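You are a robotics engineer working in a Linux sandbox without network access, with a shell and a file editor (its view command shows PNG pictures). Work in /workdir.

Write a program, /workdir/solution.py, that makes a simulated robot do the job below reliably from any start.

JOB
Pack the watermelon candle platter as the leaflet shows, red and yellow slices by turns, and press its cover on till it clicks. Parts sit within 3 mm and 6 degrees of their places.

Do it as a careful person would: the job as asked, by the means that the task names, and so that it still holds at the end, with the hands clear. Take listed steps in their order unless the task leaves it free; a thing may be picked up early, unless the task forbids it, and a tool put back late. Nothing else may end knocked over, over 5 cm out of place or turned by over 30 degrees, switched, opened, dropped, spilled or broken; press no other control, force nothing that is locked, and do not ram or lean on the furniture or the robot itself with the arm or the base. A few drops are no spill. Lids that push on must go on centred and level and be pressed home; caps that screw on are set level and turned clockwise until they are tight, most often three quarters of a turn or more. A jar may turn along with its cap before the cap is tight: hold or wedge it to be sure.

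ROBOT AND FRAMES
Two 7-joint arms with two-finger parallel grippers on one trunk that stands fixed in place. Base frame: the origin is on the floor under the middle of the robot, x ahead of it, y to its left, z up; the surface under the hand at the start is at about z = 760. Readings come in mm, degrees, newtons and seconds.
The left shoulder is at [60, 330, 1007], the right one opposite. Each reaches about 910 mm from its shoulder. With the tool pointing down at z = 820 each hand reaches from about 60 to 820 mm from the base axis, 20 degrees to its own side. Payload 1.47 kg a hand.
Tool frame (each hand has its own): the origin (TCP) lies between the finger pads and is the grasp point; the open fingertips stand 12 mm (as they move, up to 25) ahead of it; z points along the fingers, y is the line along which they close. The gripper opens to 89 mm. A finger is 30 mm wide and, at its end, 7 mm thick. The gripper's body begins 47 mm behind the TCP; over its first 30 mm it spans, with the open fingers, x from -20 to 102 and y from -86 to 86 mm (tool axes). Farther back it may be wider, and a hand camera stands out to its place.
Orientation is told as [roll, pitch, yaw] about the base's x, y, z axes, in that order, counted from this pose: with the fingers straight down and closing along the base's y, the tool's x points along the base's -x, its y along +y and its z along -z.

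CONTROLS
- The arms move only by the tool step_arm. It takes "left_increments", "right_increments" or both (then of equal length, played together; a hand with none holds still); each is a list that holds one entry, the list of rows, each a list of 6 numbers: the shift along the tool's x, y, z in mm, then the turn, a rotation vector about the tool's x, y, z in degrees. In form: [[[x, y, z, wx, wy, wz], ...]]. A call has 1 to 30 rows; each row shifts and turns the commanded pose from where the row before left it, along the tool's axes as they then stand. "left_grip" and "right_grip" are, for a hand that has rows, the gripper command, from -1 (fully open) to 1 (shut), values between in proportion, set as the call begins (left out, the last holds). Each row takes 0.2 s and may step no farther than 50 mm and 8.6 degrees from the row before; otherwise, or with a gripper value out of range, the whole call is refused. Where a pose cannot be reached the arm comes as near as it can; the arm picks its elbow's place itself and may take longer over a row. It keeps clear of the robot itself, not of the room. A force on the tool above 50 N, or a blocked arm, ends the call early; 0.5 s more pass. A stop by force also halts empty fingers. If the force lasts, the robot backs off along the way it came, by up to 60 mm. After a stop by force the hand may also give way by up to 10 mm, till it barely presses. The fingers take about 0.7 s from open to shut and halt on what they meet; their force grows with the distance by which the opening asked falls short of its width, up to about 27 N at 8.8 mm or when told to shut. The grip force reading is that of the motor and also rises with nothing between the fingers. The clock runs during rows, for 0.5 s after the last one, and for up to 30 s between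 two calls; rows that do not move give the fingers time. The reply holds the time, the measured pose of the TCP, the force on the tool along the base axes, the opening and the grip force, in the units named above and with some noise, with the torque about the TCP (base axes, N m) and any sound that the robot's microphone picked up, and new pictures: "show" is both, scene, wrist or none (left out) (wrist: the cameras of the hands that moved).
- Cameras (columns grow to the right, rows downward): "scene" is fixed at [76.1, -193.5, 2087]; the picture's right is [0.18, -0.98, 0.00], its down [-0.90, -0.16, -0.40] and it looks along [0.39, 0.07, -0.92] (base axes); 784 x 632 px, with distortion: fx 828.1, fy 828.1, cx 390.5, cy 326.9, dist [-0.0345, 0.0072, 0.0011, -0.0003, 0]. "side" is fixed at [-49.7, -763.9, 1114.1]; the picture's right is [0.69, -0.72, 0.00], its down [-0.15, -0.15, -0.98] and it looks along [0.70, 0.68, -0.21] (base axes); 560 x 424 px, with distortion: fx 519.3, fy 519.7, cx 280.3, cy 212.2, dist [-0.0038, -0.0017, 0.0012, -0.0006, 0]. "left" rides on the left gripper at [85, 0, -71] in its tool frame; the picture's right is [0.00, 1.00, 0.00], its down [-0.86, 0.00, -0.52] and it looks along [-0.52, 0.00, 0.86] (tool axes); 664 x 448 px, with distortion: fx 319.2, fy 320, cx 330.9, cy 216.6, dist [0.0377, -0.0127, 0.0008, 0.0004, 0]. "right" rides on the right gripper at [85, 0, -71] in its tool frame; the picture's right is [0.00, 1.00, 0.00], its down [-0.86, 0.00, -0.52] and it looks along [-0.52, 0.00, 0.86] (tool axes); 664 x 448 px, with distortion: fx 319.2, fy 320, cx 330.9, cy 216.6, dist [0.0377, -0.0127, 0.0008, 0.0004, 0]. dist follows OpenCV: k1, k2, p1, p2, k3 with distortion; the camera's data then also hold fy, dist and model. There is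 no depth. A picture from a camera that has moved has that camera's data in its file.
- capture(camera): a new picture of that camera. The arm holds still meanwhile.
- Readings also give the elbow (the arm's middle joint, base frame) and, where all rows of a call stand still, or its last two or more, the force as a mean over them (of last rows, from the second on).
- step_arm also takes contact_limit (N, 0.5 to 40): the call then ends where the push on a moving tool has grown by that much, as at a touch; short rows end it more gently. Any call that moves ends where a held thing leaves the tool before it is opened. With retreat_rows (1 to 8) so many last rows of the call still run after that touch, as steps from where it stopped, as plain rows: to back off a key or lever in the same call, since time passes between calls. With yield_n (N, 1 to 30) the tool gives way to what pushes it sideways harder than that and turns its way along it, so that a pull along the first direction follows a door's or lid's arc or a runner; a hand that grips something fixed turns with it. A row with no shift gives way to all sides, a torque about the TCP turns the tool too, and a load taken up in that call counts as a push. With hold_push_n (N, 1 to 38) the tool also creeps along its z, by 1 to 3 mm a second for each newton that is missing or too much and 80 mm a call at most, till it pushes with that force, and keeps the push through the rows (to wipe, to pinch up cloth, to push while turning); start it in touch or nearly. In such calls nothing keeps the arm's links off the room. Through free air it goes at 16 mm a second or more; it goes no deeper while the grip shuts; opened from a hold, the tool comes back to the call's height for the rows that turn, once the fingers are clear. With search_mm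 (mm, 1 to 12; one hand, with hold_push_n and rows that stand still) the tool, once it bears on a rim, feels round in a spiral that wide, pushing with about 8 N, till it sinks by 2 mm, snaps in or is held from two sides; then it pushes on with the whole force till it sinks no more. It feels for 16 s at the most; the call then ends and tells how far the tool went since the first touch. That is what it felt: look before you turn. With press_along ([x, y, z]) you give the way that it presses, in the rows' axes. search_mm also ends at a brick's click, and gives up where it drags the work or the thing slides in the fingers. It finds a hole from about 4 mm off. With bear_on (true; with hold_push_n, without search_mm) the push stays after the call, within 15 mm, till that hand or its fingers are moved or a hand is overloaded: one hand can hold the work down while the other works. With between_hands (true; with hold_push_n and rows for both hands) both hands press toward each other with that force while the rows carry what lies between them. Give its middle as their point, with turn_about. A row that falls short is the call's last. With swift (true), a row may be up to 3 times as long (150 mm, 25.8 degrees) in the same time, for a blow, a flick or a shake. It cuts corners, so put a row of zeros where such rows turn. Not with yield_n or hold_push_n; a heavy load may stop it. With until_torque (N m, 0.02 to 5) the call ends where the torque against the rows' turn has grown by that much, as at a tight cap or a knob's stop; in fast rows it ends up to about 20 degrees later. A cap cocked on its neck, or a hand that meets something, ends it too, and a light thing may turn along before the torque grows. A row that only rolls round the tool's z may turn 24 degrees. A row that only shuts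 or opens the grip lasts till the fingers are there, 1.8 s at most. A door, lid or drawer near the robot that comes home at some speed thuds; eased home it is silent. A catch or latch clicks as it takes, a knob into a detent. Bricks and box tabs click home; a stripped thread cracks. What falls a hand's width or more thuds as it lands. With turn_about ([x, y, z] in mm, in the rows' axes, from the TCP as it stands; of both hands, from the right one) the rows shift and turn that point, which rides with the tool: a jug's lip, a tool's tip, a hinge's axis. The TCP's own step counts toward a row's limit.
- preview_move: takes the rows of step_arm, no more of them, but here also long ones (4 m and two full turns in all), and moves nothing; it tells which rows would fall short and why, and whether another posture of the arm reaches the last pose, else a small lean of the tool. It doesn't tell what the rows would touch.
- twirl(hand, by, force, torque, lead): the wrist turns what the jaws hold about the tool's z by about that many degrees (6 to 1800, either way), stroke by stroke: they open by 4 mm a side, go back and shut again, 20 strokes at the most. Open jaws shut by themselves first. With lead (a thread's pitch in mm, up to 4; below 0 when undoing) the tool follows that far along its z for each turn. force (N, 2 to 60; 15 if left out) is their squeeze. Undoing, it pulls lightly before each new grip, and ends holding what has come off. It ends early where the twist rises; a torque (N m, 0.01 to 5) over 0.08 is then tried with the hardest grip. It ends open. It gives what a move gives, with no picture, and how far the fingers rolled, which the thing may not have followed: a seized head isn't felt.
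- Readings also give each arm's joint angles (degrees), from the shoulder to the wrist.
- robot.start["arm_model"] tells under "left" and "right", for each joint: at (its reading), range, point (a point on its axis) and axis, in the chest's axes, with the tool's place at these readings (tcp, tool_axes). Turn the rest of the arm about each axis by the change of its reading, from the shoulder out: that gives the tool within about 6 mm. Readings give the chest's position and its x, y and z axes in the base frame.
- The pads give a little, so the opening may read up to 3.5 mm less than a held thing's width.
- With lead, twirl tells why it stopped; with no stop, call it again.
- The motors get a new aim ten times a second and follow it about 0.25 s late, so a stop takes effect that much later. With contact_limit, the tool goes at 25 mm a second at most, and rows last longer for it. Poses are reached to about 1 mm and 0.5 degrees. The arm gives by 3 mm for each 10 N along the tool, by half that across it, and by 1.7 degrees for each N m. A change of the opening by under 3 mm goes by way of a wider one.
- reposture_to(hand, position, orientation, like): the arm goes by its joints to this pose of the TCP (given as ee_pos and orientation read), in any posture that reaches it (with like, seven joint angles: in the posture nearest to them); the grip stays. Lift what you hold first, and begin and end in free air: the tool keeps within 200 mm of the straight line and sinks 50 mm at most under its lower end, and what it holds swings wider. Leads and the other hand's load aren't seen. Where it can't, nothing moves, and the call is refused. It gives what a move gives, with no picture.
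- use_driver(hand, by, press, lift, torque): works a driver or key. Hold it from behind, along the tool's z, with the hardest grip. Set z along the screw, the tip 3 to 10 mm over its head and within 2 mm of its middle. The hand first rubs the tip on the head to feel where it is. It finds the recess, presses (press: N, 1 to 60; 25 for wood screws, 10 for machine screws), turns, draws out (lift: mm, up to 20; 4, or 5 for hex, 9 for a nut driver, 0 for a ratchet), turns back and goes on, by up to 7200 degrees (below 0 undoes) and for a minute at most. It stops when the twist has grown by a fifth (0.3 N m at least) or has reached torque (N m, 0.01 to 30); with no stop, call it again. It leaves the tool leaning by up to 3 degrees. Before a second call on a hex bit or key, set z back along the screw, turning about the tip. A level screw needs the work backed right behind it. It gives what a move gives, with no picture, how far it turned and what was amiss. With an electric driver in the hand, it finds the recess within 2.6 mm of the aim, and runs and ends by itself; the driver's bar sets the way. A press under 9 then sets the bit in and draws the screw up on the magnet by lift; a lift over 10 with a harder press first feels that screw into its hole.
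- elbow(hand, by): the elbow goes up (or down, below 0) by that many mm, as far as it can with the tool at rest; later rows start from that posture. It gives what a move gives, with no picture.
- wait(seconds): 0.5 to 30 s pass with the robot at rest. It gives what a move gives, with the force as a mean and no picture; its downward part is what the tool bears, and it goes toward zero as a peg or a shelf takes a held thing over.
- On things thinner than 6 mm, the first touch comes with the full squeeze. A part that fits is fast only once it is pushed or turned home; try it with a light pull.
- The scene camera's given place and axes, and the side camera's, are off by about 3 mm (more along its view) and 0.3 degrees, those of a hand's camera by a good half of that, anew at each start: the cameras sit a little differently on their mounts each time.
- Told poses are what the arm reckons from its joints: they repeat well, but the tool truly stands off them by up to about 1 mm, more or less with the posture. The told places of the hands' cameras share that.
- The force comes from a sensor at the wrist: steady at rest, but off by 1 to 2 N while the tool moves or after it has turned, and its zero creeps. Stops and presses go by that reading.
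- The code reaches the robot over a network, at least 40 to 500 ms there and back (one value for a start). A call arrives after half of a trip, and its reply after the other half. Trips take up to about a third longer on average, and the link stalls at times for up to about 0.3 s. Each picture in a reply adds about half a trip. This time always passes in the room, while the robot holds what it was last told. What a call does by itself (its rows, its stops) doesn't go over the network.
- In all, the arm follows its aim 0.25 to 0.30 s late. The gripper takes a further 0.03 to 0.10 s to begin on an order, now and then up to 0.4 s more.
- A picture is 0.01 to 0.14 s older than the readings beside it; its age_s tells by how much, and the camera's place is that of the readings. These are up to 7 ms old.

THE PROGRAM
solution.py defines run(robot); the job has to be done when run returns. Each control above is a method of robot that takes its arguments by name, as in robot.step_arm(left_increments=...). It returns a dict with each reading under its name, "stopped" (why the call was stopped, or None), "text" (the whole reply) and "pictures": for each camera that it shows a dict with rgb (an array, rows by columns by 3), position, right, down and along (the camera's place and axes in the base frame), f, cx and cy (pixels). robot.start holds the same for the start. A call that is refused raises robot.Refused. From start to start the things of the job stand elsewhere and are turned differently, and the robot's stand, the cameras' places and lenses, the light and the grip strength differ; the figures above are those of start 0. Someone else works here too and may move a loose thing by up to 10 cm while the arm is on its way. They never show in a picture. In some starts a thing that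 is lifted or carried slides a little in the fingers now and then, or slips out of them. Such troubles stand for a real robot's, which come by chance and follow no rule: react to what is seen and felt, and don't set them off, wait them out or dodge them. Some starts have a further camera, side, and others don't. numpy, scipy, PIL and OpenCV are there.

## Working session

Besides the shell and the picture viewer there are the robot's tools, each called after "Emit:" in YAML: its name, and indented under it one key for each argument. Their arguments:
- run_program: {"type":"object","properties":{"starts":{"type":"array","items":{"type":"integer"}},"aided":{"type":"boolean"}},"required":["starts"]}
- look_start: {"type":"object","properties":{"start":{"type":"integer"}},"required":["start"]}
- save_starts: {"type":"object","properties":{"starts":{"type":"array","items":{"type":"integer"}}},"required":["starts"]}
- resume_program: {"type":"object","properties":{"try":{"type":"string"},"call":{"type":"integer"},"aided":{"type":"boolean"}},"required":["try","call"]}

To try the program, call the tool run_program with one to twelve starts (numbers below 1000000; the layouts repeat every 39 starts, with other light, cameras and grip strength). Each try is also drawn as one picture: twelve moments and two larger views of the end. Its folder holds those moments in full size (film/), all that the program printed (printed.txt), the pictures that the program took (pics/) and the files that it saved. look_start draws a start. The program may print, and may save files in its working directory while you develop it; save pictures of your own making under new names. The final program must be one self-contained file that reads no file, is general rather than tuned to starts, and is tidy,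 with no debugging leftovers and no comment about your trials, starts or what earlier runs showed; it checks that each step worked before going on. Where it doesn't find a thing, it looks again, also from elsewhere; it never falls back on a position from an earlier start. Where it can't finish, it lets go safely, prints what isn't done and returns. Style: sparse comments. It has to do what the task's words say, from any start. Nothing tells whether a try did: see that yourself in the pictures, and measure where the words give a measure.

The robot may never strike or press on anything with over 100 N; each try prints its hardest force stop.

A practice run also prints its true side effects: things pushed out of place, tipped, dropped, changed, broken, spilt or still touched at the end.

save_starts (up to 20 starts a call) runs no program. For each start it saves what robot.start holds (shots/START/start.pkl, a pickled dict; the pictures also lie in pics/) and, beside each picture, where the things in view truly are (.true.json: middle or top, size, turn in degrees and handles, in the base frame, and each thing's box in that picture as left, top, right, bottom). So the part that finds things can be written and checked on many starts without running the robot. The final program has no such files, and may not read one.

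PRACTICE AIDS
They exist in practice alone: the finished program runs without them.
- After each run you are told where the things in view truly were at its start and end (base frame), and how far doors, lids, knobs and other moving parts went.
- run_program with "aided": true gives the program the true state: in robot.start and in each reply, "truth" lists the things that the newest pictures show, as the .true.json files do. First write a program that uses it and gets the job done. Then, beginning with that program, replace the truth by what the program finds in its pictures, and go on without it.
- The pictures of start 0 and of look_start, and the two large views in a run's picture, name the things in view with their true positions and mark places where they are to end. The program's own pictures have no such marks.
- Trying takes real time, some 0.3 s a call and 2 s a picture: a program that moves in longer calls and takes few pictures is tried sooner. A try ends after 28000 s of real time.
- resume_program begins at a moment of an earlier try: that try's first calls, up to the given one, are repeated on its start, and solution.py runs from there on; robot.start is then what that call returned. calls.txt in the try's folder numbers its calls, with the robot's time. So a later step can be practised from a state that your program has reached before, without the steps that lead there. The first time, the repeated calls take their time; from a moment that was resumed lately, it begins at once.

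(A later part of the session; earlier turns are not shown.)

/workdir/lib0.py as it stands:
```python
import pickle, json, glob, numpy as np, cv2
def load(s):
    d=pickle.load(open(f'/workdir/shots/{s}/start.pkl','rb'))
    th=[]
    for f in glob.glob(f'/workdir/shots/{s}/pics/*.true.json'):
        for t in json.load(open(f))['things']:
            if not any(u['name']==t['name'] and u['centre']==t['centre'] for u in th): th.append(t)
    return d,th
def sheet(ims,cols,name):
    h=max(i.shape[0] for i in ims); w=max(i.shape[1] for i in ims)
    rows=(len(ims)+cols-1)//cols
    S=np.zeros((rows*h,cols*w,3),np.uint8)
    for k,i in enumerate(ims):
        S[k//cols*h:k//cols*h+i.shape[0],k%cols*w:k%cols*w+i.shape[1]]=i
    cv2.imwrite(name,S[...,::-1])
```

View /workdir/v/a.png

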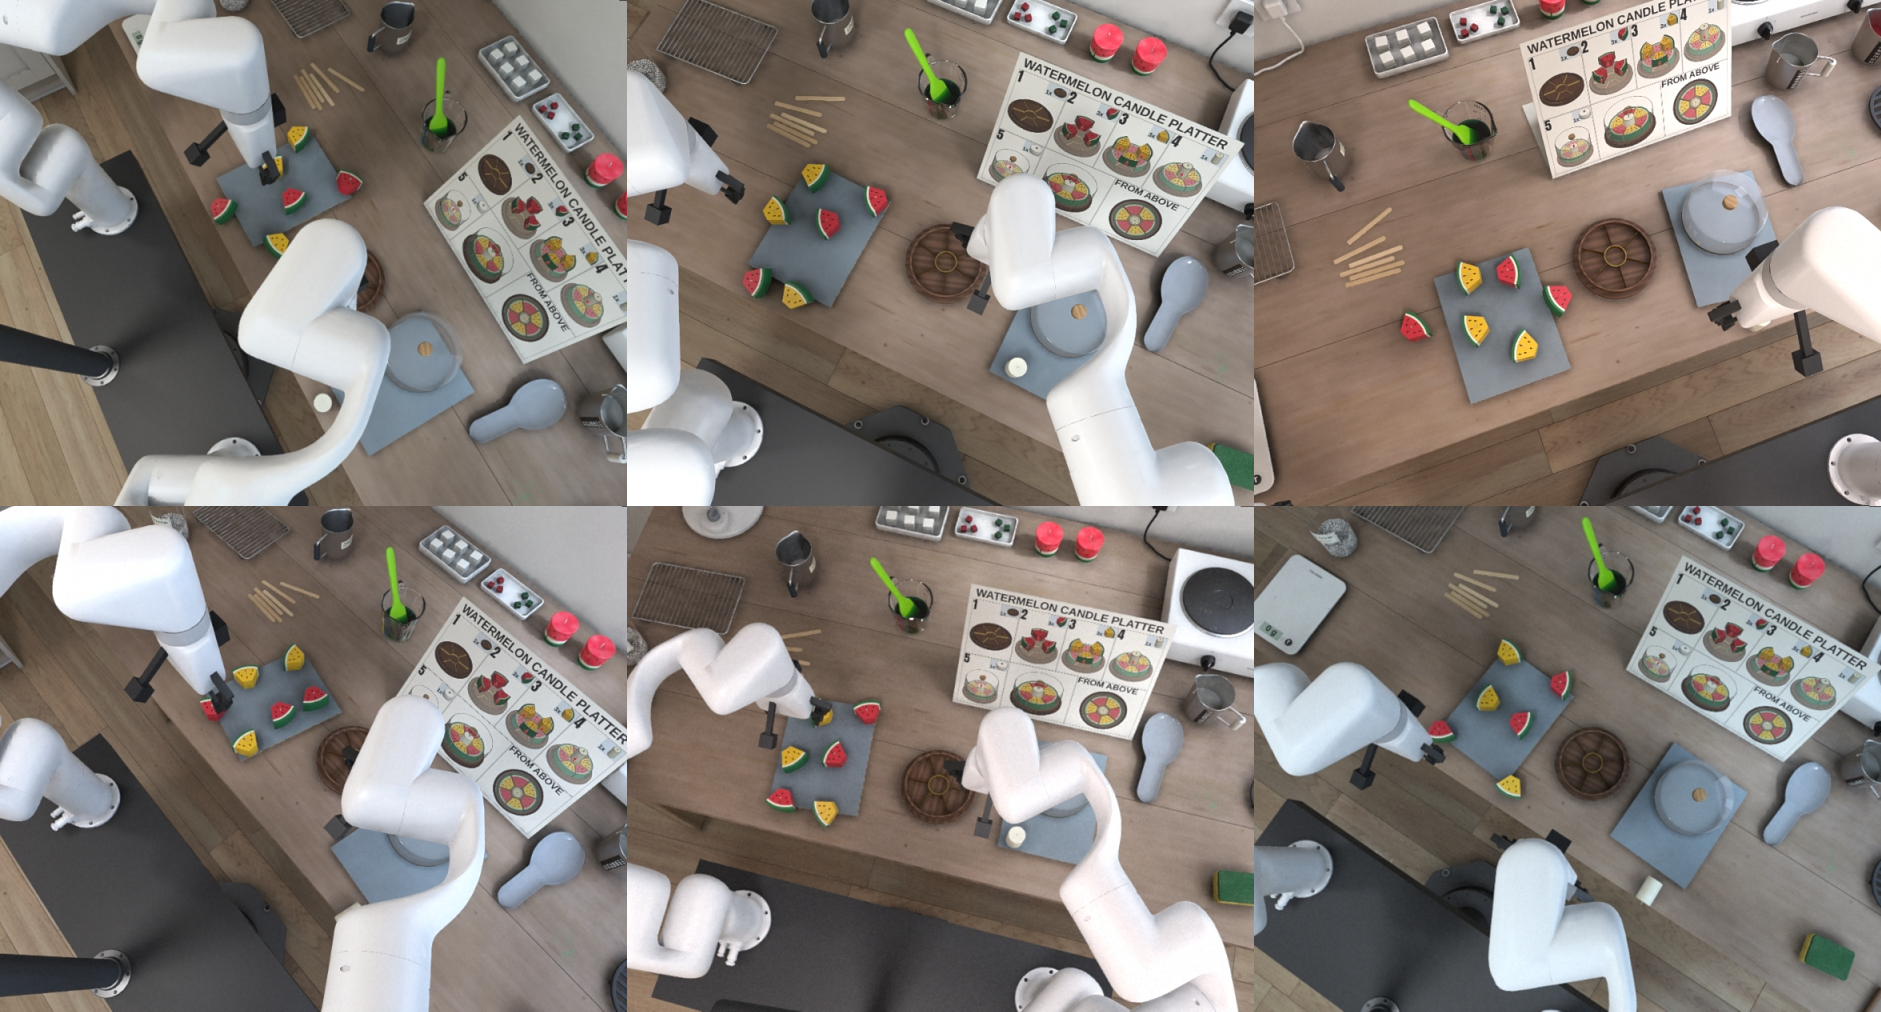

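```bash
cd /workdir; cat > base0.py <<'E'
import numpy as np, cv2, pickle
from scipy.spatial.transform import Rotation as Rot
R0=np.diag([-1.,1,-1])
def RR(o): return Rot.from_euler('xyz',o,degrees=True).as_matrix()@R0
class B:
    def __init__(s,robot):
        s.r=robot; s.st=robot.start; s.log=[]
        s.cmd={h:s.pose(h) for h in('left','right')}
    def pose(s,h): return np.array(s.st[h+'_ee_pos'],float),RR(s.st[h+'_orientation'])
    def rows(s,h,p,R,step=45,ang=8):
        p0,Ra=s.cmd[h]
        rv=Rot.from_matrix(Ra.T@R).as_rotvec()
        n=int(max(1,np.ceil(np.linalg.norm(p-p0)/step),np.ceil(np.degrees(np.linalg.norm(rv))/ang)))
        out=[]
        for i in range(n):
            Ri=Ra@Rot.from_rotvec(rv*i/n).as_matrix()
            out.append([*(Ri.T@(p-p0)/n),*np.degrees(rv/n)])
        return [[float(x) for x in r] for r in out]
    def go(s,h,p,R=None,grip=None,step=45,ang=8,**kw):
        p=np.array(p,float); R=s.cmd[h][1] if R is None else R
        rows=s.rows(h,p,R,step,ang)
        for i in range(0,len(rows),30):
            a={h+'_increments':[rows[i:i+30]]}
            if grip is not None: a[h+'_grip']=float(grip)
            s.st=s.r.step_arm(**a,**kw)
            if s.st['stopped']: break
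        s.cmd[h]=(p,R)
        e=s.pose(h)[0]-p
        print(h,np.round(p,1),'err',np.round(e,1),s.st[h+'_orientation'],'F',s.st[h+'_force'],'w',s.st[h+'_width'],s.st[h+'_finger_force'],'q',s.st[h+'_joint angles'],s.st['stopped'],s.st['time'])
        if s.st['stopped'] or np.linalg.norm(e)>4: s.cmd[h]=s.pose(h); print(s.st['text'])
        return s.st
    def cap(s,c,tag=''):
        r=s.r.capture(camera=c); s.log.append((tag,c,r)); pickle.dump(s.log,open('caps.pkl','wb')); return r
E
cat base0.py > solution.py; cat >> solution.py <<'E'
def view(b,h,tgt,d,yaw=0,pitch=0,tag=''):
    R=RR([0,pitch,yaw])
    al=R@np.array([-.5174,0,.8557]); c=np.array(tgt)-al*d
    b.go(h,c-R@np.array([85,0,-71]),R); return b.cap(h,tag)
def run(robot):
    b=B(robot)
    r=view(b,'right',[644,-106,772],220,0,30,'plat'); print(r['text'], r.keys())
    view(b,'right',[644,-106,772],170,0,10,'plat')
    view(b,'right',[644,-106,772],170,0,-20,'plat')
    b.go('right',[560,-200,1000],RR([0,0,0]))
    view(b,'right',[656,-343,830],220,0,30,'cov')
    view(b,'right',[686,-343,830],200,0,0,'cov')
    view(b,'right',[519,-327,800],180,0,0,'cand')
    b.go('right',[500,-300,1000],RR([0,0,0]))
    view(b,'left',[615,133,800],150,0,30,'sl')
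    view(b,'left',[625,133,800],150,0,0,'sl')
    view(b,'left',[499,122,800],150,0,0,'sl')
    view(b,'left',[499,122,800],150,0,-25,'sl')
    b.go('left',[500,200,950],RR([0,0,0]),grip=1); b.cap('left'); b.cap('side'); b.cap('scene')
E
```

```text
(no output)
```

Emit:
run_program:
  starts: [0]
  aided: true

```text
start 0: the program ran to its end; ended at 35 s after 26 calls; force stops 0; side effects: none; picture: runs/003_start0/film.png
truly, at the start (base frame, mm): round gift platter middle [644.0, -106.0, 772.0], turned -95.0 degrees; round white candle middle [499.0, -327.0, 796.0], turned 131.0 degrees; red slice candle middle [489.0, 122.0, 785.0], turned 95.0 degrees; yellow slice candle middle [442.0, 12.0, 781.0], turned -26.0 degrees; red slice candle middle [735.0, 34.0, 783.0], turned 89.0 degrees; yellow slice candle middle [615.0, 133.0, 785.0], turned 15.0 degrees; red slice candle middle [549.0, 30.0, 785.0], turned -80.0 degrees; yellow slice candle middle [699.0, 156.0, 785.0], turned -59.0 degrees; clear platter cover middle [656.0, -343.0, 813.0], turned -117.0 degrees; slice candle board middle [592.0, 104.0, 764.0], turned -89.0 degrees; platter cover board middle [605.0, -361.0, 764.0], turned -93.0 degrees
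truly, at the end (base frame, mm): round gift platter middle [644.0, -106.0, 772.0], turned -95.0 degrees; round white candle middle [499.0, -327.0, 796.0], turned 131.0 degrees; red slice candle middle [489.0, 122.0, 785.0], turned 95.0 degrees; yellow slice candle middle [442.0, 12.0, 781.0], turned -26.0 degrees; red slice candle middle [735.0, 34.0, 783.0], turned 89.0 degrees; yellow slice candle middle [615.0, 133.0, 785.0], turned 15.0 degrees; red slice candle middle [549.0, 30.0, 785.0], turned -80.0 degrees; yellow slice candle middle [699.0, 156.0, 785.0], turned -59.0 degrees; clear platter cover middle [656.0, -343.0, 813.0], turned -117.0 degrees; slice candle board middle [592.0, 104.0, 764.0], turned -89.0 degrees; platter cover board middle [605.0, -361.0, 764.0], turned -93.0 degrees; craft stick middle [770.0, 335.0, 761.0], turned -92.0 degrees; craft stick middle [783.0, 324.0, 761.0], turned -92.0 degrees; craft stick middle [797.0, 341.0, 761.0], turned -90.0 degrees; craft stick middle [812.0, 319.0, 761.0], turned -88.0 degrees; craft stick middle [837.0, 347.0, 761.0], turned -81.0 degrees
_joint angles: [0.1, 61.5, 10.4, 21.9, -7.3, 118.4, -175.6]
right_elbow: [342.0, -320.0, 1100.8]
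right hand out of reach, approached as far as the arm can: row 4 (row 4: joint 7 at its end (1 is at the shoulder); short by 17.0 mm and 2.0 degrees)
right joints allow a turn about the tool's z of: [360.0, 0.0]
chest position: [-0.1, -0.0, 1007.1]
chest axes: [[1.0, -0.0001, 0.0], [0.0001, 1.0, 0.0], [0.0, 0.0, 1.0]]
right [ 667.5 -343.   930.1] err [-0.3  0.3 -0.3] [-0.1, 0.1, 0.0] F [0.2, -0.3, 0.6] w 88.9 0.0 q [-14.1, 29.6, 16.9, 84.2, -9.0, 67.7, -175.8] None 14.9
right [ 510.9 -327.   883. ] err [-0.5  0.  -0. ] [-0.1, 0.0, 0.0] F [0.1, -0.3, 0.1] w 88.9 0.0 q [-55.4, 4.6, 56.5, 128.6, -5.3, 48.9, -175.5] None 17.6
right [ 500. -300. 1000.] err [ 0.3  0.2 -0.4] [-0.1, -0.2, 0.0] F [0.2, 0.2, 0.2] w 88.9 0.0 q [-104.9, 17.2, 115.5, 118.4, -16.6, 69.9, -162.6] None 20.1
left [650.1 133.  846. ] err [-21.9   0.6  17.4] [0.2, 26.8, 0.0] F [-0.2, 0.0, 0.1] w 88.9 0.1 q [19.7, 69.7, -17.7, 24.5, 22.4, 113.0, -166.6] None 22.7
time: 22.7
left_ee_pos: [628.2, 133.6, 863.4]
left_orientation: [0.2, 26.8, 0.0]
left_force: [-0.2, 0.0, 0.1]
left_moment: [0.0, -0.03, 0.0]
left_width: 88.9
left_finger_force: 0.1
left_joint angles: [19.7, 69.7, -17.7, 24.5, 22.4, 113.0, -166.6]
left_elbow: [340.1, 247.0, 1062.2]
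left hand out of reach, approached as far as the arm can: row 6 (row 6: the arm is stretched; short by 28.0 mm and 3.0 degrees)
right_ee_pos: [499.9, -299.4, 999.8]
right_orientation: [-0.1, 0.0, 0.0]
right_force: [0.0, -0.2, 0.3]
right_moment: [0.03, 0.0, 0.01]
right_width: 88.9
right_finger_force: 0.2
right_joint angles: [-104.6, 17.2, 115.3, 118.2, -16.6, 70.1, -162.5]
right_elbow: [89.9, -405.1, 1294.1]
left joints allow a turn about the tool's z of: [10.0, -340.0]
chest position: [-0.1, -0.0, 1007.1]
chest axes: [[1.0, 0.0, 0.0], [0.0, 1.0, 0.0], [0.0, 0.0, 1.0]]
left [632.4 133.  857.4] err [-0.1  0.   0.7] [-0.1, 0.2, 0.1] F [0.0, -0.2, 0.4] w 88.9 0.0 q [39.0, 34.8, -25.4, 90.4, 16.8, 58.7, -171.1] None 25.3
left [506.4 122.  857.4] err [-0.2 -0.8  0. ] [0.0, 0.1, 0.1] F [0.0, 0.4, -0.3] w 88.9 0.0 q [49.7, 13.6, -25.6, 120.7, 8.0, 47.3, -160.6] None 27.7
left [481.5 122.  855.1] err [-0.4 -1.1  0.6] [-0.2, -24.8, 0.2] F [0.3, 0.1, 0.0] w 88.9 0.0 q [57.5, 1.1, -31.3, 143.8, -38.8, 16.2, -117.8] None 30.2
left [500. 200. 950.] err [-0.1 -1.2  0.2] [-0.3, 0.2, -0.1] F [-0.1, 0.3, -0.1] w 0.0 21.5 q [53.6, -1.2, -36.9, 120.9, -0.4, 60.1, -163.2] None 33.0
```

```bash
cd /workdir; ls -R runs/003_start0 | head -70; cut -c1-260 runs/003_start0/printed.txt | head -60; cat runs/003_start0/calls.txt | cut -c1-150| head -8; python3 -c "
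from lib0 import *
L=pickle.load(open('runs/003_start0/caps.pkl','rb'))
ims=[r['pictures'][c]['rgb'] for t,c,r in L]
sheet(ims[:6],3,'v/a.png'); sheet(ims[6:12],3,'v/b.png')
print(L[0][2]['truth'])
"
```

```text
runs/003_start0:
calls.txt
caps.pkl
film
film.png
pics
printed.txt
solution.py

runs/003_start0/film:
00_0s.png
01_5s.png
02_5s.png
03_12s.png
04_18s.png
05_23s.png
06_23s.png
07_28s.png
08_33s.png
09_35s.png
10_35s.png
11_35s.png

runs/003_start0/pics:
000_left.json
000_left.png
000_right.json
000_right.png
000_scene.json
000_scene.png
000_side.json
000_side.png
002_right.json
002_right.png
004_right.json
004_right.png
007_right.json
007_right.png
011_right.json
011_right.png
013_right.json
013_right.png
016_right.json
016_right.png
020_left.json
020_left.png
022_left.json
022_left.png
025_left.json
025_left.png
027_left.json
027_left.png
030_left.json
030_left.png
031_side.json
031_side.png
032_scene.json
032_scene.png
right [ 677.7 -106.   888. ] err [-52.  -16.8  28.6] [-0.1, 23.8, -0.2] F [-0.2, -0.1, 0.3] w 88.9 0.1 q [23.2, 65.9, -29.8, 23.8, 32.2, 116.4, -167.0] None 2.4
time: 2.4
left_ee_pos: [442.8, 133.6, 1015.2]
left_orientation: [0.0, 0.0, -0.1]
left_force: [-0.1, 0.2, 0.1]
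left_moment: [-0.03, 0.0, 0.0]
left_width: 88.9
left_finger_force: 0.1
left_joint angles: [51.8, -9.9, -22.9, 118.8, -4.1, 70.4, -149.5]
left_elbow: [74.1, 345.1, 1303.9]
right_ee_pos: [625.7, -122.8, 916.6]
right_orientation: [-0.1, 23.8, -0.2]
right_force: [-0.2, -0.1, 0.3]
right_moment: [0.01, -0.04, -0.01]
right_width: 88.9
right_finger_force: 0.1
right_joint angles: [23.2, 65.9, -29.8, 23.8, 32.2, 116.4, -167.0]
right_elbow: [333.0, -242.0, 1085.0]
right hand out of reach, approached as far as the arm can: row 6 (row 6: the arm is stretched; short by 19.0 mm and 2.0 degrees)
right joints allow a turn about the tool's z of: [340.0, -10.0]
chest position: [-0.1, -0.0, 1007.1]
chest axes: [[1.0, -0.0001, 0.0], [0.0001, 1.0, 0.0], [0.0, 0.0, 1.0]]
taken dict_keys(['stopped', 'text', 'taken', 'truth', 'pictures'])
right [ 654.  -106.   845.9] err [-1.2  1.   0.3] [0.1, 10.3, 0.2] F [-0.1, 0.1, 0.1] w 88.9 0.0 q [38.3, 53.2, -33.6, 62.9, 29.2, 81.5, -173.7] None 4.8
right [ 615.8 -106.   841. ] err [-0.1  0.1  1.2] [-0.1, -20.0, 0.1] F [-0.1, 0.3, 0.7] w 88.9 0.0 q [53.8, 27.0, -31.5, 114.8, 11.4, 24.1, -162.5] None 7.3
right [ 560. -200. 1000.] err [0.4 0.3 0.6] [0.1, 0.0, 0.2] F [-0.2, 0.1, 0.4] w 88.9 0.0 q [46.3, 9.4, -34.3, 101.7, 5.7, 70.5, -169.7] None 10.1
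right [ 689.7 -343.   946. ] err [-37.1  40.2  14.9] [0.2, 21.6, 0.2] F [0.0, -0.1, 0.4] w 88.9 0.0 q [0.1, 61.5, 10.4, 21.9, -7.3, 118.4, -175.6] None 12.3
time: 12.3
left_ee_pos: [442.8, 133.9, 1015.2]
left_orientation: [0.0, 0.0, -0.1]
left_force: [0.1, -0.1, -0.2]
left_moment: [0.01, 0.04, 0.0]
left_width: 88.9
left_finger_force: 0.0
left_joint angles: [51.8, -9.9, -22.9, 118.8, -4.1, 70.4, -149.5]
left_elbow: [74.1, 345.1, 1303.9]
right_ee_pos: [652.6, -302.8, 960.9]
right_orientation: [0.2, 21.6, 0.2]
right_force: [0.0, -0.1, 0.4]
right_moment: [0.02, -0.02, -0.01]
right_width: 88.9
right_finger_force: 0.0
right_joint angles: [0.1, 61.5, 10.4, 21.9, -7.3, 118.4, -175.6]
right_elbow: [342.0, -320.0, 1100.8]
right hand out of reach, approached as far as the arm can: row 4 (row 4: joint 7 at its end (1 is at the shoulder); short by 17.0 mm and 2.0 degrees)
right joints allow a turn about the tool's z of: [360.0, 0.0]
chest position: [-0.1, -0.0, 1007.1]
chest axes: [[1.0, -0.0001, 0.0], [0.0001, 1.0, 0.0], [0.0, 0.0, 1.0]]
right [ 667.5 -343.   930.1] err [-0.3  0.3 -0.3] [-0.1, 0.1, 0.0] F [0.2, -0.3, 0.6] w 88.9 0.0 q [-14.1, 29.6, 16.9, 84.2, -9.0, 67.7, -175.8] None 14.9
right [ 510.9 -327.   883. ] err [-0.5  0.  -0. ] [-0.1, 0.0, 0.0] F [0.1, -0.3, 0.1] w 88.9 0.0 q [-55.4, 4.6, 56.5, 128.6, -5.3, 48.9, -175.5] None 17.6
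right [ 500. -300. 1000.] err [ 0.3  0.2 -0.4] [-0.1, -0.2, 0.0] F [0.2, 0.2, 0.2] w 88.9 0.0 q [-104.9, 17.2, 115.5, 118.4, -16.6, 69.9, -162.6] None 20.1
left [650.1 133.  846. ] err [-21.9   0.6  17.4] [0.2, 26.8, 0.0] F [-0.2, 0.0, 0.1] w 88.9 0.1 q [19.7, 69.7, -17.7, 24.5, 22.4, 113.0, -166.6] None 22.7
time: 22.7
left_ee_pos: [628.2, 133.6, 863.4]
left_orientation: [0.2, 26.8, 0.0]
left_force: [-0.2, 0.0, 0.1]
left_moment: [0.0, -0.03, 0.0]
left_width: 88.9
left_finger_force: 0.1
left_joint angles: [19.7, 69.7, -17.7, 24.5, 22.4, 113.0, -166.6]
1 2.4 s step_arm
2 2.9 s capture
3 4.8 s step_arm
4 5.3 s capture
5 7.3 s step_arm
6 7.7 s capture
7 10.1 s step_arm
8 12.3 s step_arm
[{'name': 'round gift platter', 'centre': [644.0, -106.0, 772.0], 'size': [170.0, 170.0, 24.0], 'yaw': -95.0, 'tilt': 0, 'foot_top_z': [760.0, 784.0]}, {'name': 'round white candle', 'centre': [499.0, -327.0, 796.0], 'size': [36.0, 36.0, 54.0], 'yaw': 131.0, 'tilt': 0, 'foot_top_z': [769.0, 823.0]}, {'name': 'red slice candle', 'centre': [489.0, 122.0, 785.0], 'size': [44.0, 64.0, 32.0], 'yaw': 95.0, 'tilt': 0, 'foot_top_z': [769.0, 801.0]}, {'name': 'yellow slice candle', 'centre': [442.0, 12.0, 781.0], 'size': [44.0, 64.0, 32.0], 'yaw': -26.0, 'tilt': 12, 'foot_top_z': [758.0, 804.0]}, {'name': 'red slice candle', 'centre': [735.0, 34.0, 783.0], 'size': [44.0, 64.0, 32.0], 'yaw': 89.0, 'tilt': 13, 'foot_top_z': [760.0, 806.0]}, {'name': 'yellow slice candle', 'centre': [615.0, 133.0, 785.0], 'size': [44.0, 64.0, 32.0], 'yaw': 15.0, 'tilt': 0, 'foot_top_z': [769.0, 801.0]}, {'name': 'red slice candle', 'centre': [549.0, 30.0, 785.0], 'size': [44.0, 64.0, 32.0], 'yaw': -80.0, 'tilt': 0, 'foot_top_z': [769.0, 801.0]}, {'name': 'yellow slice candle', 'centre': [699.0, 156.0, 785.0], 'size': [44.0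, 64.0, 32.0], 'yaw': -59.0, 'tilt': 0, 'foot_top_z': [769.0, 801.0]}, {'name': 'clear platter cover', 'centre': [656.0, -343.0, 813.0], 'size': [159.0, 159.0, 89.0], 'yaw': -117.0, 'tilt': 0, 'foot_top_z': [769.0, 858.0]}, {'name': 'slice candle board', 'centre': [592.0, 104.0, 764.0], 'size': [200.0, 260.0, 9.0], 'yaw': -89.0, 'tilt': 0, 'foot_top_z': [760.0, 769.0]}, {'name': 'platter cover board', 'centre': [605.0, -361.0, 764.0], 'size': [200.0, 260.0, 9.0], 'yaw': -93.0, 'tilt': 0, 'foot_top_z': [760.0, 769.0]}, {'name': 'platter leaflet', 'centre': [933.0, -293.0, 893.0], 'size': [420.0, 193.0, 265.0], 'yaw': -95.0, 'tilt': 0, 'foot_top_z': [760.0, 1025.0]}, {'name': 'glass measuring jug', 'centre': [998.0, 71.0, 809.0], 'size': [145.0, 104.0, 99.0], 'yaw': -132.0, 'tilt': 0, 'foot_top_z': [760.0, 859.0]}, {'name': 'silicone spatula', 'centre': [997.0, 95.0, 854.0], 'size': [210.0, 46.0, 9.0], 'yaw': 73.0, 'tilt': 57, 'foot_top_z': [764.0, 944.0]}]
```

View /workdir/v/a.png

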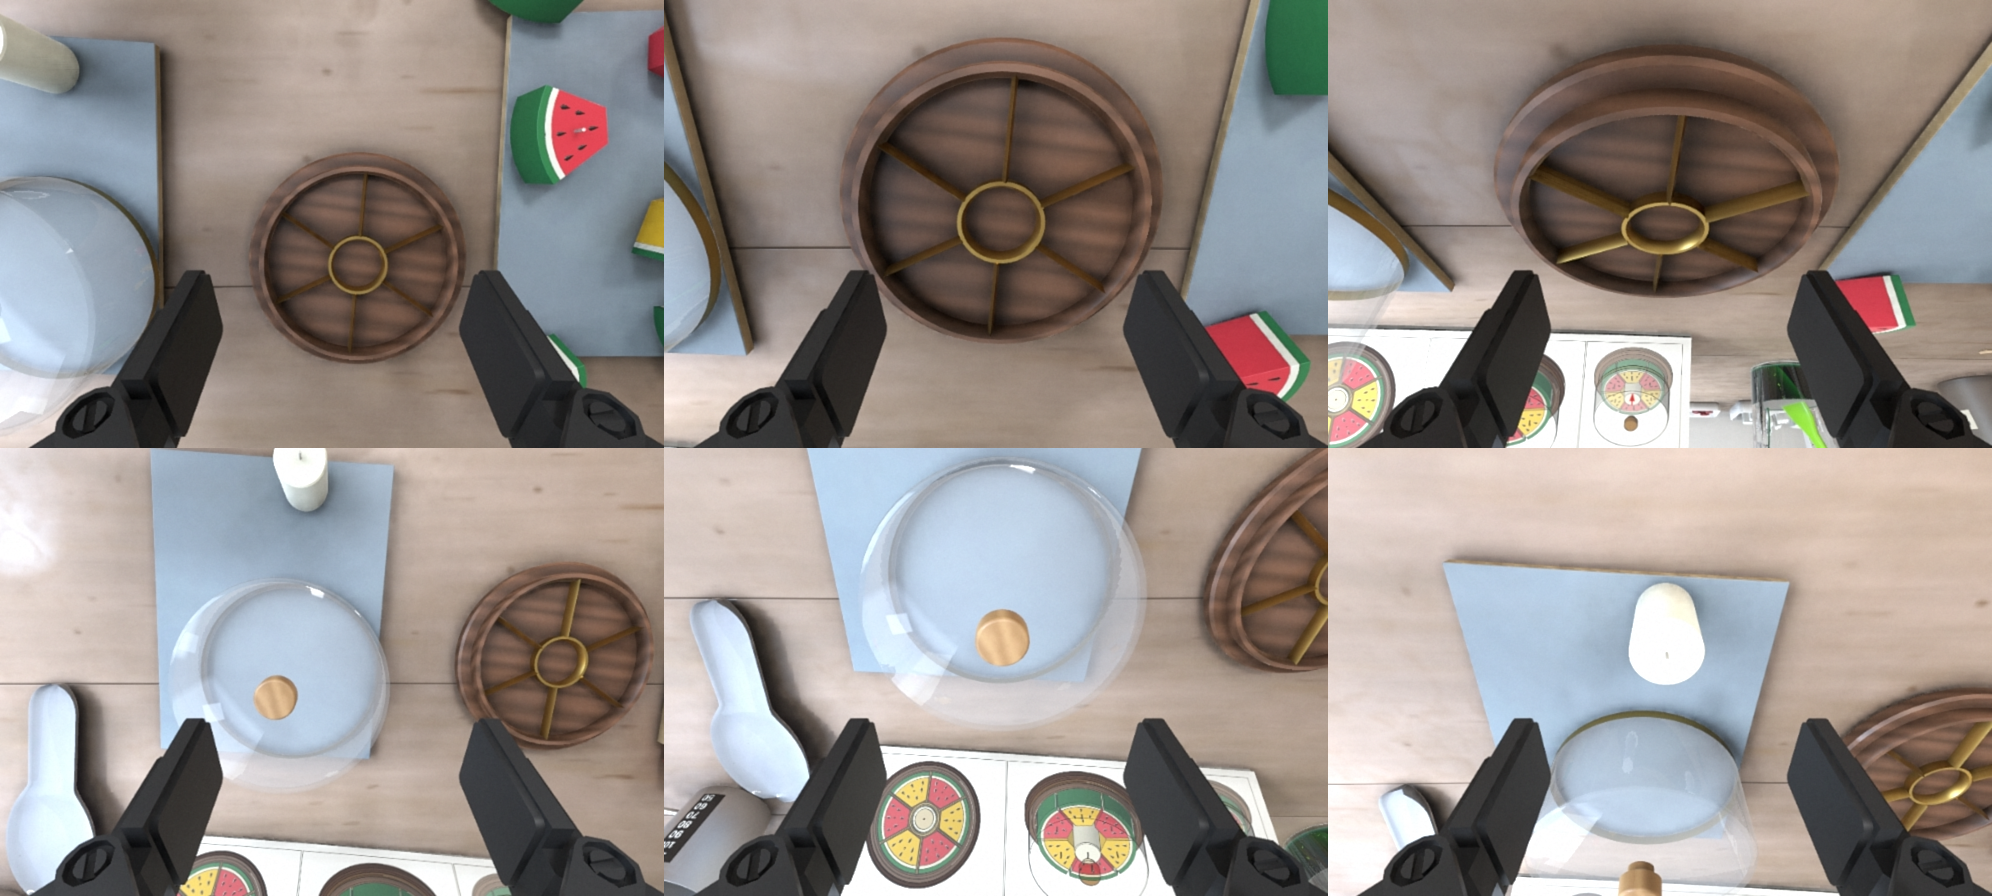

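View /workdir/v/b.png

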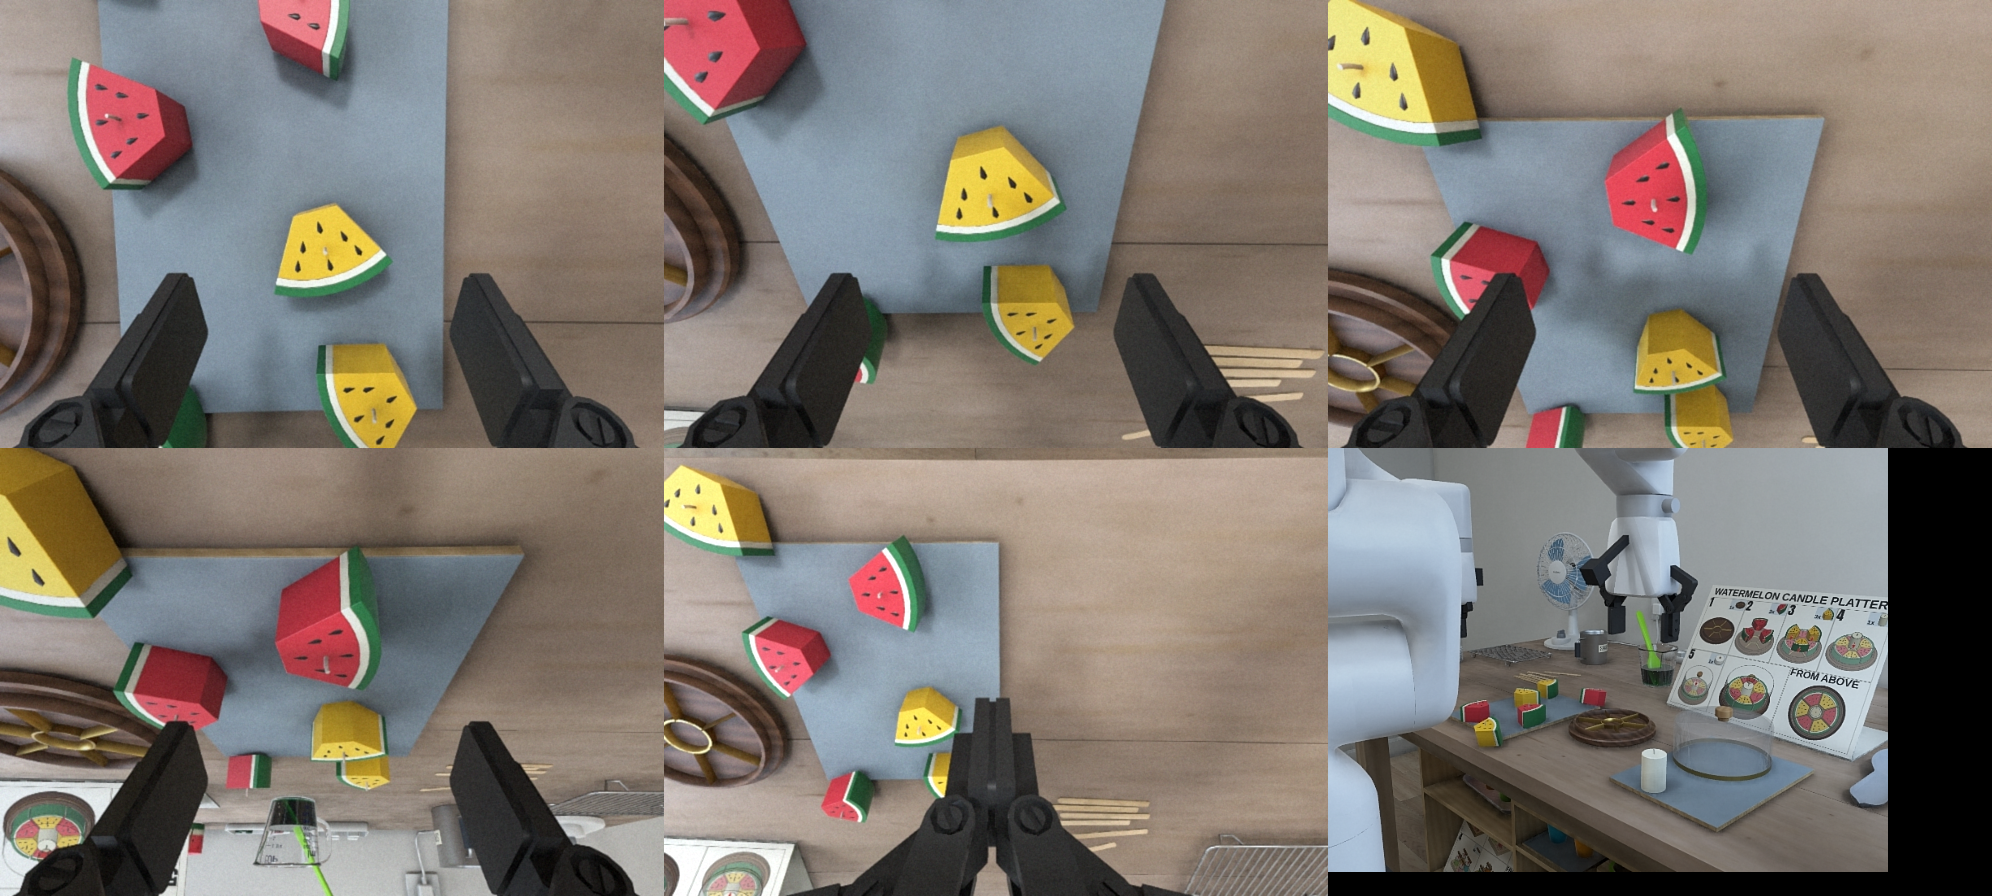

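```bash
cd /workdir; cat > kin0.py <<'E'
from lib0 import *
from base0 import *
from scipy.optimize import least_squares
d,_=load(0)
def fk(m,q):
    R=np.eye(3);t=np.zeros(3)
    for a,p,qq,q0 in zip(m['axis'],m['point'],q,m['at']):
        a=np.array(a);a/=np.linalg.norm(a);p=np.array(p)
        Rj=Rot.from_rotvec(a*np.radians(qq-q0)).as_matrix()
        t=t+R@(p-Rj@p);R=R@Rj
    return R@np.array(m['tcp'])+t+np.array(d['chest position']),R@np.array(m['tool_axes']).T
if __name__=='__main__':
  for h,q in (('right',[-55.4, 4.6, 56.5, 128.6, -5.3, 48.9, -175.5]),('right',[23.2, 65.9, -29.8, 23.8, 32.2, 116.4, -167.0]),('left',[57.5, 1.1, -31.3, 143.8, -38.8, 16.2, -117.8]),('left',[0]*7),('right',[0]*7)):
    p,R=fk(d['arm_model'][h],q);print(p.round(1),Rot.from_matrix(R@R0).as_euler('xyz',degrees=True).round(1))
  m=d['arm_model']['left'];P=np.array(m['point'])
  print(np.linalg.norm(P[3]-P[0]),np.linalg.norm(P[4]-P[3]),np.array(m['tool_axes'])@(P[4]-m['tcp']))
E
python3 kin0.py
cat base0.py > solution.py; cat >> solution.py <<'E'
def view(b,h,tgt,d,yaw=0,pitch=0,tag=''):
    R=RR([0,pitch,yaw])
    al=R@np.array([-.5174,0,.8557]); dn=R@np.array([-.8557,0,-.5174]); c=np.array(tgt)-al*d+dn*d*.15
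    b.go(h,c-R@np.array([85,0,-71]),R); b.st=b.r.wait(seconds=.5); r=b.cap(h,tag); r['st']=b.st; return r
def run(robot):
    b=B(robot)
    T={t['name']:np.array(t['centre']) for t in robot.start['truth']}
    P=T['round gift platter'];C=T['clear platter cover'];W=T['round white candle']
    b.go('left',[400,400,1050])
    for y in (-20,-80,-140,-200,-260,-320):
        view(b,'right',P,175,y,10,'plat')
    for y in (-290,-170,-50):
        view(b,'right',P,175,y,-20,'plat')
    b.go('right',[480,-200,1000],RR([0,0,-30]))
    for y in (-30,-150,-270):
        view(b,'right',C+[0,0,10],200,y,0,'cov')
    for y in (-210,-90):
        view(b,'right',C+[0,0,20],200,y,-30,'cov')
    b.go('right',[450,-200,1000],RR([0,0,-90]))
    for y in (-60,-180,-300):
        view(b,'right',W+[0,0,15],170,y,-10,'cand')
    b.go('right',[400,-400,1050],RR([0,0,-180]))
    S=np.array([450,231,795])
    for y in (20,80,140,200,260,320):
        view(b,'left',S,135,y,0,'sl')
    for y in (290,170,50):
        view(b,'left',S,150,y,20,'sl')
    b.cap('scene')
E
```

```text
[ 510.5 -326.3  883.5] [-0.2 -0.1 -0. ]
[ 625.4 -121.8  916.9] [-0.1 23.8 -0. ]
[481.2 121.4 855.3] [ -0.2 -24.8   0.3]
[ -41.1  330.1 1889.3] [180.  -0.  -0.]
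[ -41.  -330.  1889.4] [180.   0.   0.]
297.6173886048999 351.1215886270737 [  65.4958   38.5228 -246.8024]
```

Emit:
run_program:
  starts: [21]
  aided: true

```text
start 21: the program ran to its end; ended at 118 s after 83 calls; force stops 0; side effects: none; picture: runs/004_start21/film.png
truly, at the start (base frame, mm): round gift platter middle [442.0, -8.0, 772.0], turned -179.0 degrees; round white candle middle [365.0, -196.0, 796.0], turned -128.0 degrees; red slice candle middle [324.0, 314.0, 785.0], turned 180.0 degrees; yellow slice candle middle [324.0, 215.0, 785.0], turned 130.0 degrees; red slice candle middle [569.0, 190.0, 785.0], turned 25.0 degrees; yellow slice candle middle [422.0, 321.0, 785.0], turned -130.0 degrees; red slice candle middle [450.0, 231.0, 785.0], turned 72.0 degrees; yellow slice candle middle [541.0, 292.0, 785.0], turned 92.0 degrees; clear platter cover middle [513.0, -262.0, 813.0], turned -89.0 degrees; slice candle board middle [454.0, 261.0, 764.0], turned -85.0 degrees; craft stick middle [620.0, 435.0, 761.0], turned -92.0 degrees; craft stick middle [633.0, 424.0, 761.0], turned -92.0 degrees; craft stick middle [662.0, 419.0, 761.0], turned -88.0 degrees; craft stick middle [647.0, 441.0, 761.0], turned -90.0 degrees; platter cover board middle [473.0, -262.0, 764.0], turned -89.0 degrees; craft stick middle [687.0, 447.0, 761.0], turned -81.0 degrees
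truly, at the end (base frame, mm): round gift platter middle [442.0, -8.0, 772.0], turned -179.0 degrees; round white candle middle [365.0, -196.0, 796.0], turned -128.0 degrees; red slice candle middle [324.0, 314.0, 785.0], turned 180.0 degrees; yellow slice candle middle [324.0, 215.0, 785.0], turned 130.0 degrees; red slice candle middle [569.0, 190.0, 785.0], turned 25.0 degrees; yellow slice candle middle [466.0, 309.0, 785.0], turned -134.0 degrees; red slice candle middle [450.0, 231.0, 785.0], turned 72.0 degrees; yellow slice candle middle [541.0, 292.0, 785.0], turned 92.0 degrees; clear platter cover middle [513.0, -262.0, 813.0], turned -89.0 degrees; slice candle board middle [454.0, 261.0, 764.0], turned -85.0 degrees; craft stick middle [620.0, 435.0, 761.0], turned -92.0 degrees; craft stick middle [633.0, 424.0, 761.0], turned -92.0 degrees; craft stick middle [662.0, 419.0, 761.0], turned -88.0 degrees; craft stick middle [647.0, 441.0, 761.0], turned -90.0 degrees; craft stick middle [687.0, 447.0, 761.0], turned -81.0 degrees; craft stick middle [732.0, 415.0, 761.0], turned -66.0 degrees
None 51.7
right [ 557.7 -287.8  936.8] err [0.1 1.  0.9] [0.0, -29.8, 150.1] F [-1.1, 1.2, -2.1] w 88.9 0.0 q [16.7, 31.6, -25.4, 81.1, 23.6, 98.6, 18.9] None 55.6
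right [ 513.  -210.4  936.8] err [-0.3  0.3  0. ] [-0.2, -30.0, -89.8] F [-1.1, 0.3, -2.3] w 88.9 0.1 q [35.4, 11.4, -8.8, 109.8, -25.8, 74.9, -53.2] None 61.0
right [ 450. -200. 1000.] err [-0.6  0.5 -0.6] [0.1, -0.2, -89.8] F [-1.1, 0.5, -2.0] w 88.9 0.0 q [31.4, -12.7, -11.8, 124.7, -3.0, 67.7, -69.2] None 63.9
right [ 366.7 -198.9  900.6] err [-0.2  0.  -0.1] [0.1, -10.2, -59.8] F [-0.4, 0.2, -1.7] w 88.9 0.0 q [35.2, -22.1, -6.2, 150.5, -15.9, 52.3, -80.8] None 65.5
right [ 361.6 -196.   900.6] err [-0.5 -0.3  0.6] [0.3, -9.8, -179.9] F [-0.7, 0.8, -2.7] w 88.9 0.0 q [20.1, -15.0, 1.7, 142.5, 4.3, 61.8, 19.2] None 70.9
right [ 366.7 -193.1  900.6] err [-0.6 -0.4  0.2] [0.2, -10.0, 59.9] F [-0.2, 0.4, -1.5] w 88.9 0.1 q [4.9, -28.1, 16.2, 156.0, 20.1, 45.3, 126.4] None 76.3
right [ 400. -400. 1050.] err [-0.4 -0.5  0.5] [0.0, 0.1, -179.9] F [-0.5, 0.9, -2.6] w 88.9 0.1 q [16.9, -28.5, -22.6, 127.8, -10.8, 78.9, -1.3] None 81.7
left [480.5 242.1 850. ] err [-0.1 -0.2  0.2] [0.2, 0.1, 19.9] F [-0.2, -0.3, 0.6] w 88.9 0.1 q [108.7, -36.8, -92.2, 131.6, -45.7, 57.0, -114.7] None 83.6
left [455.6 263.  850. ] err [-0.6  0.4  0.3] [-0.2, -0.2, 80.2] F [-2.4, 0.2, 2.8] w 88.9 0.0 q [94.3, -22.8, -83.9, 139.5, -31.7, 47.5, -66.3] None 87.3
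left [425.1 251.9 850. ] err [-0.5 -0.2 -0.5] [0.0, -0.2, 140.3] F [-3.1, 0.9, 3.9] w 88.9 0.1 q [76.3, -16.4, -64.6, 145.6, -21.8, 44.0, -11.0] None 91.1
left [419.5 219.9 850. ] err [-0.2  0.1  0.4] [-0.1, 0.0, -160.0] F [-3.7, 0.7, 4.3] w 88.9 0.1 q [66.5, -10.7, -49.8, 145.6, -12.4, 42.0, 46.4] None 94.8
left [444.4 199.  850. ] err [ 0.4  0.1 -0.1] [-0.2, 0.0, -100.1] F [-2.7, 0.8, 3.2] w 88.9 0.1 q [64.2, -2.0, -45.4, 139.7, -2.0, 41.9, 100.2] None 98.6
left [474.9 210.1 850. ] err [ 0.3  0.3 -0.4] [0.1, 0.0, -39.9] F [-1.1, 0.1, 1.4] w 88.9 0.1 q [60.7, 4.1, -44.8, 134.6, 4.2, 42.5, 153.1] None 102.3
left [466.6 185.3 850.7] err [ 0.4 -0.3 -0.1] [0.1, 20.1, -70.3] F [-1.5, 1.5, 2.5] w 88.9 0.1 q [67.9, 16.9, -43.9, 121.1, -3.3, 60.7, 135.5] None 105.5
left [402.1 239.4 850.7] err [-0.1 -0.5  0.2] [-0.2, 20.1, 169.7] F [-2.7, 1.0, 4.7] w 88.9 0.0 q [63.8, -32.9, -57.8, 162.2, -62.9, 29.3, 49.9] None 110.8
left [481.3 268.3 850.7] err [0.4 0.  0.5] [-0.2, 20.1, 49.8] F [-1.0, -0.9, 2.0] w 88.9 0.1 q [106.3, -66.1, -89.8, 120.8, -48.6, 77.1, -89.7] None 116.2
```

```bash
cd /workdir; python3 -c "
from lib0 import *
L=pickle.load(open('runs/004_start21/caps.pkl','rb'))
ims=[r['pictures'][c]['rgb'] for t,c,r in L]
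print([t for t,c,r in L])
z=lambda im,x,y,w,h,f: cv2.resize(im[y:y+h,x:x+w],None,fx=f,fy=f,interpolation=cv2.INTER_CUBIC)
sheet([z(ims[1],150,0,360,320,1.7),z(ims[7],150,0,360,320,1.7),z(ims[12],150,0,360,320,1.7),z(ims[15],240,70,180,160,3.4),z(ims[18],230,70,200,180,3),z(ims[24],230,70,200,180,3)],3,'v/a.png')
"
```

```text
['plat', 'plat', 'plat', 'plat', 'plat', 'plat', 'plat', 'plat', 'plat', 'cov', 'cov', 'cov', 'cov', 'cov', 'cand', 'cand', 'cand', 'sl', 'sl', 'sl', 'sl', 'sl', 'sl', 'sl', 'sl', 'sl', '']
```

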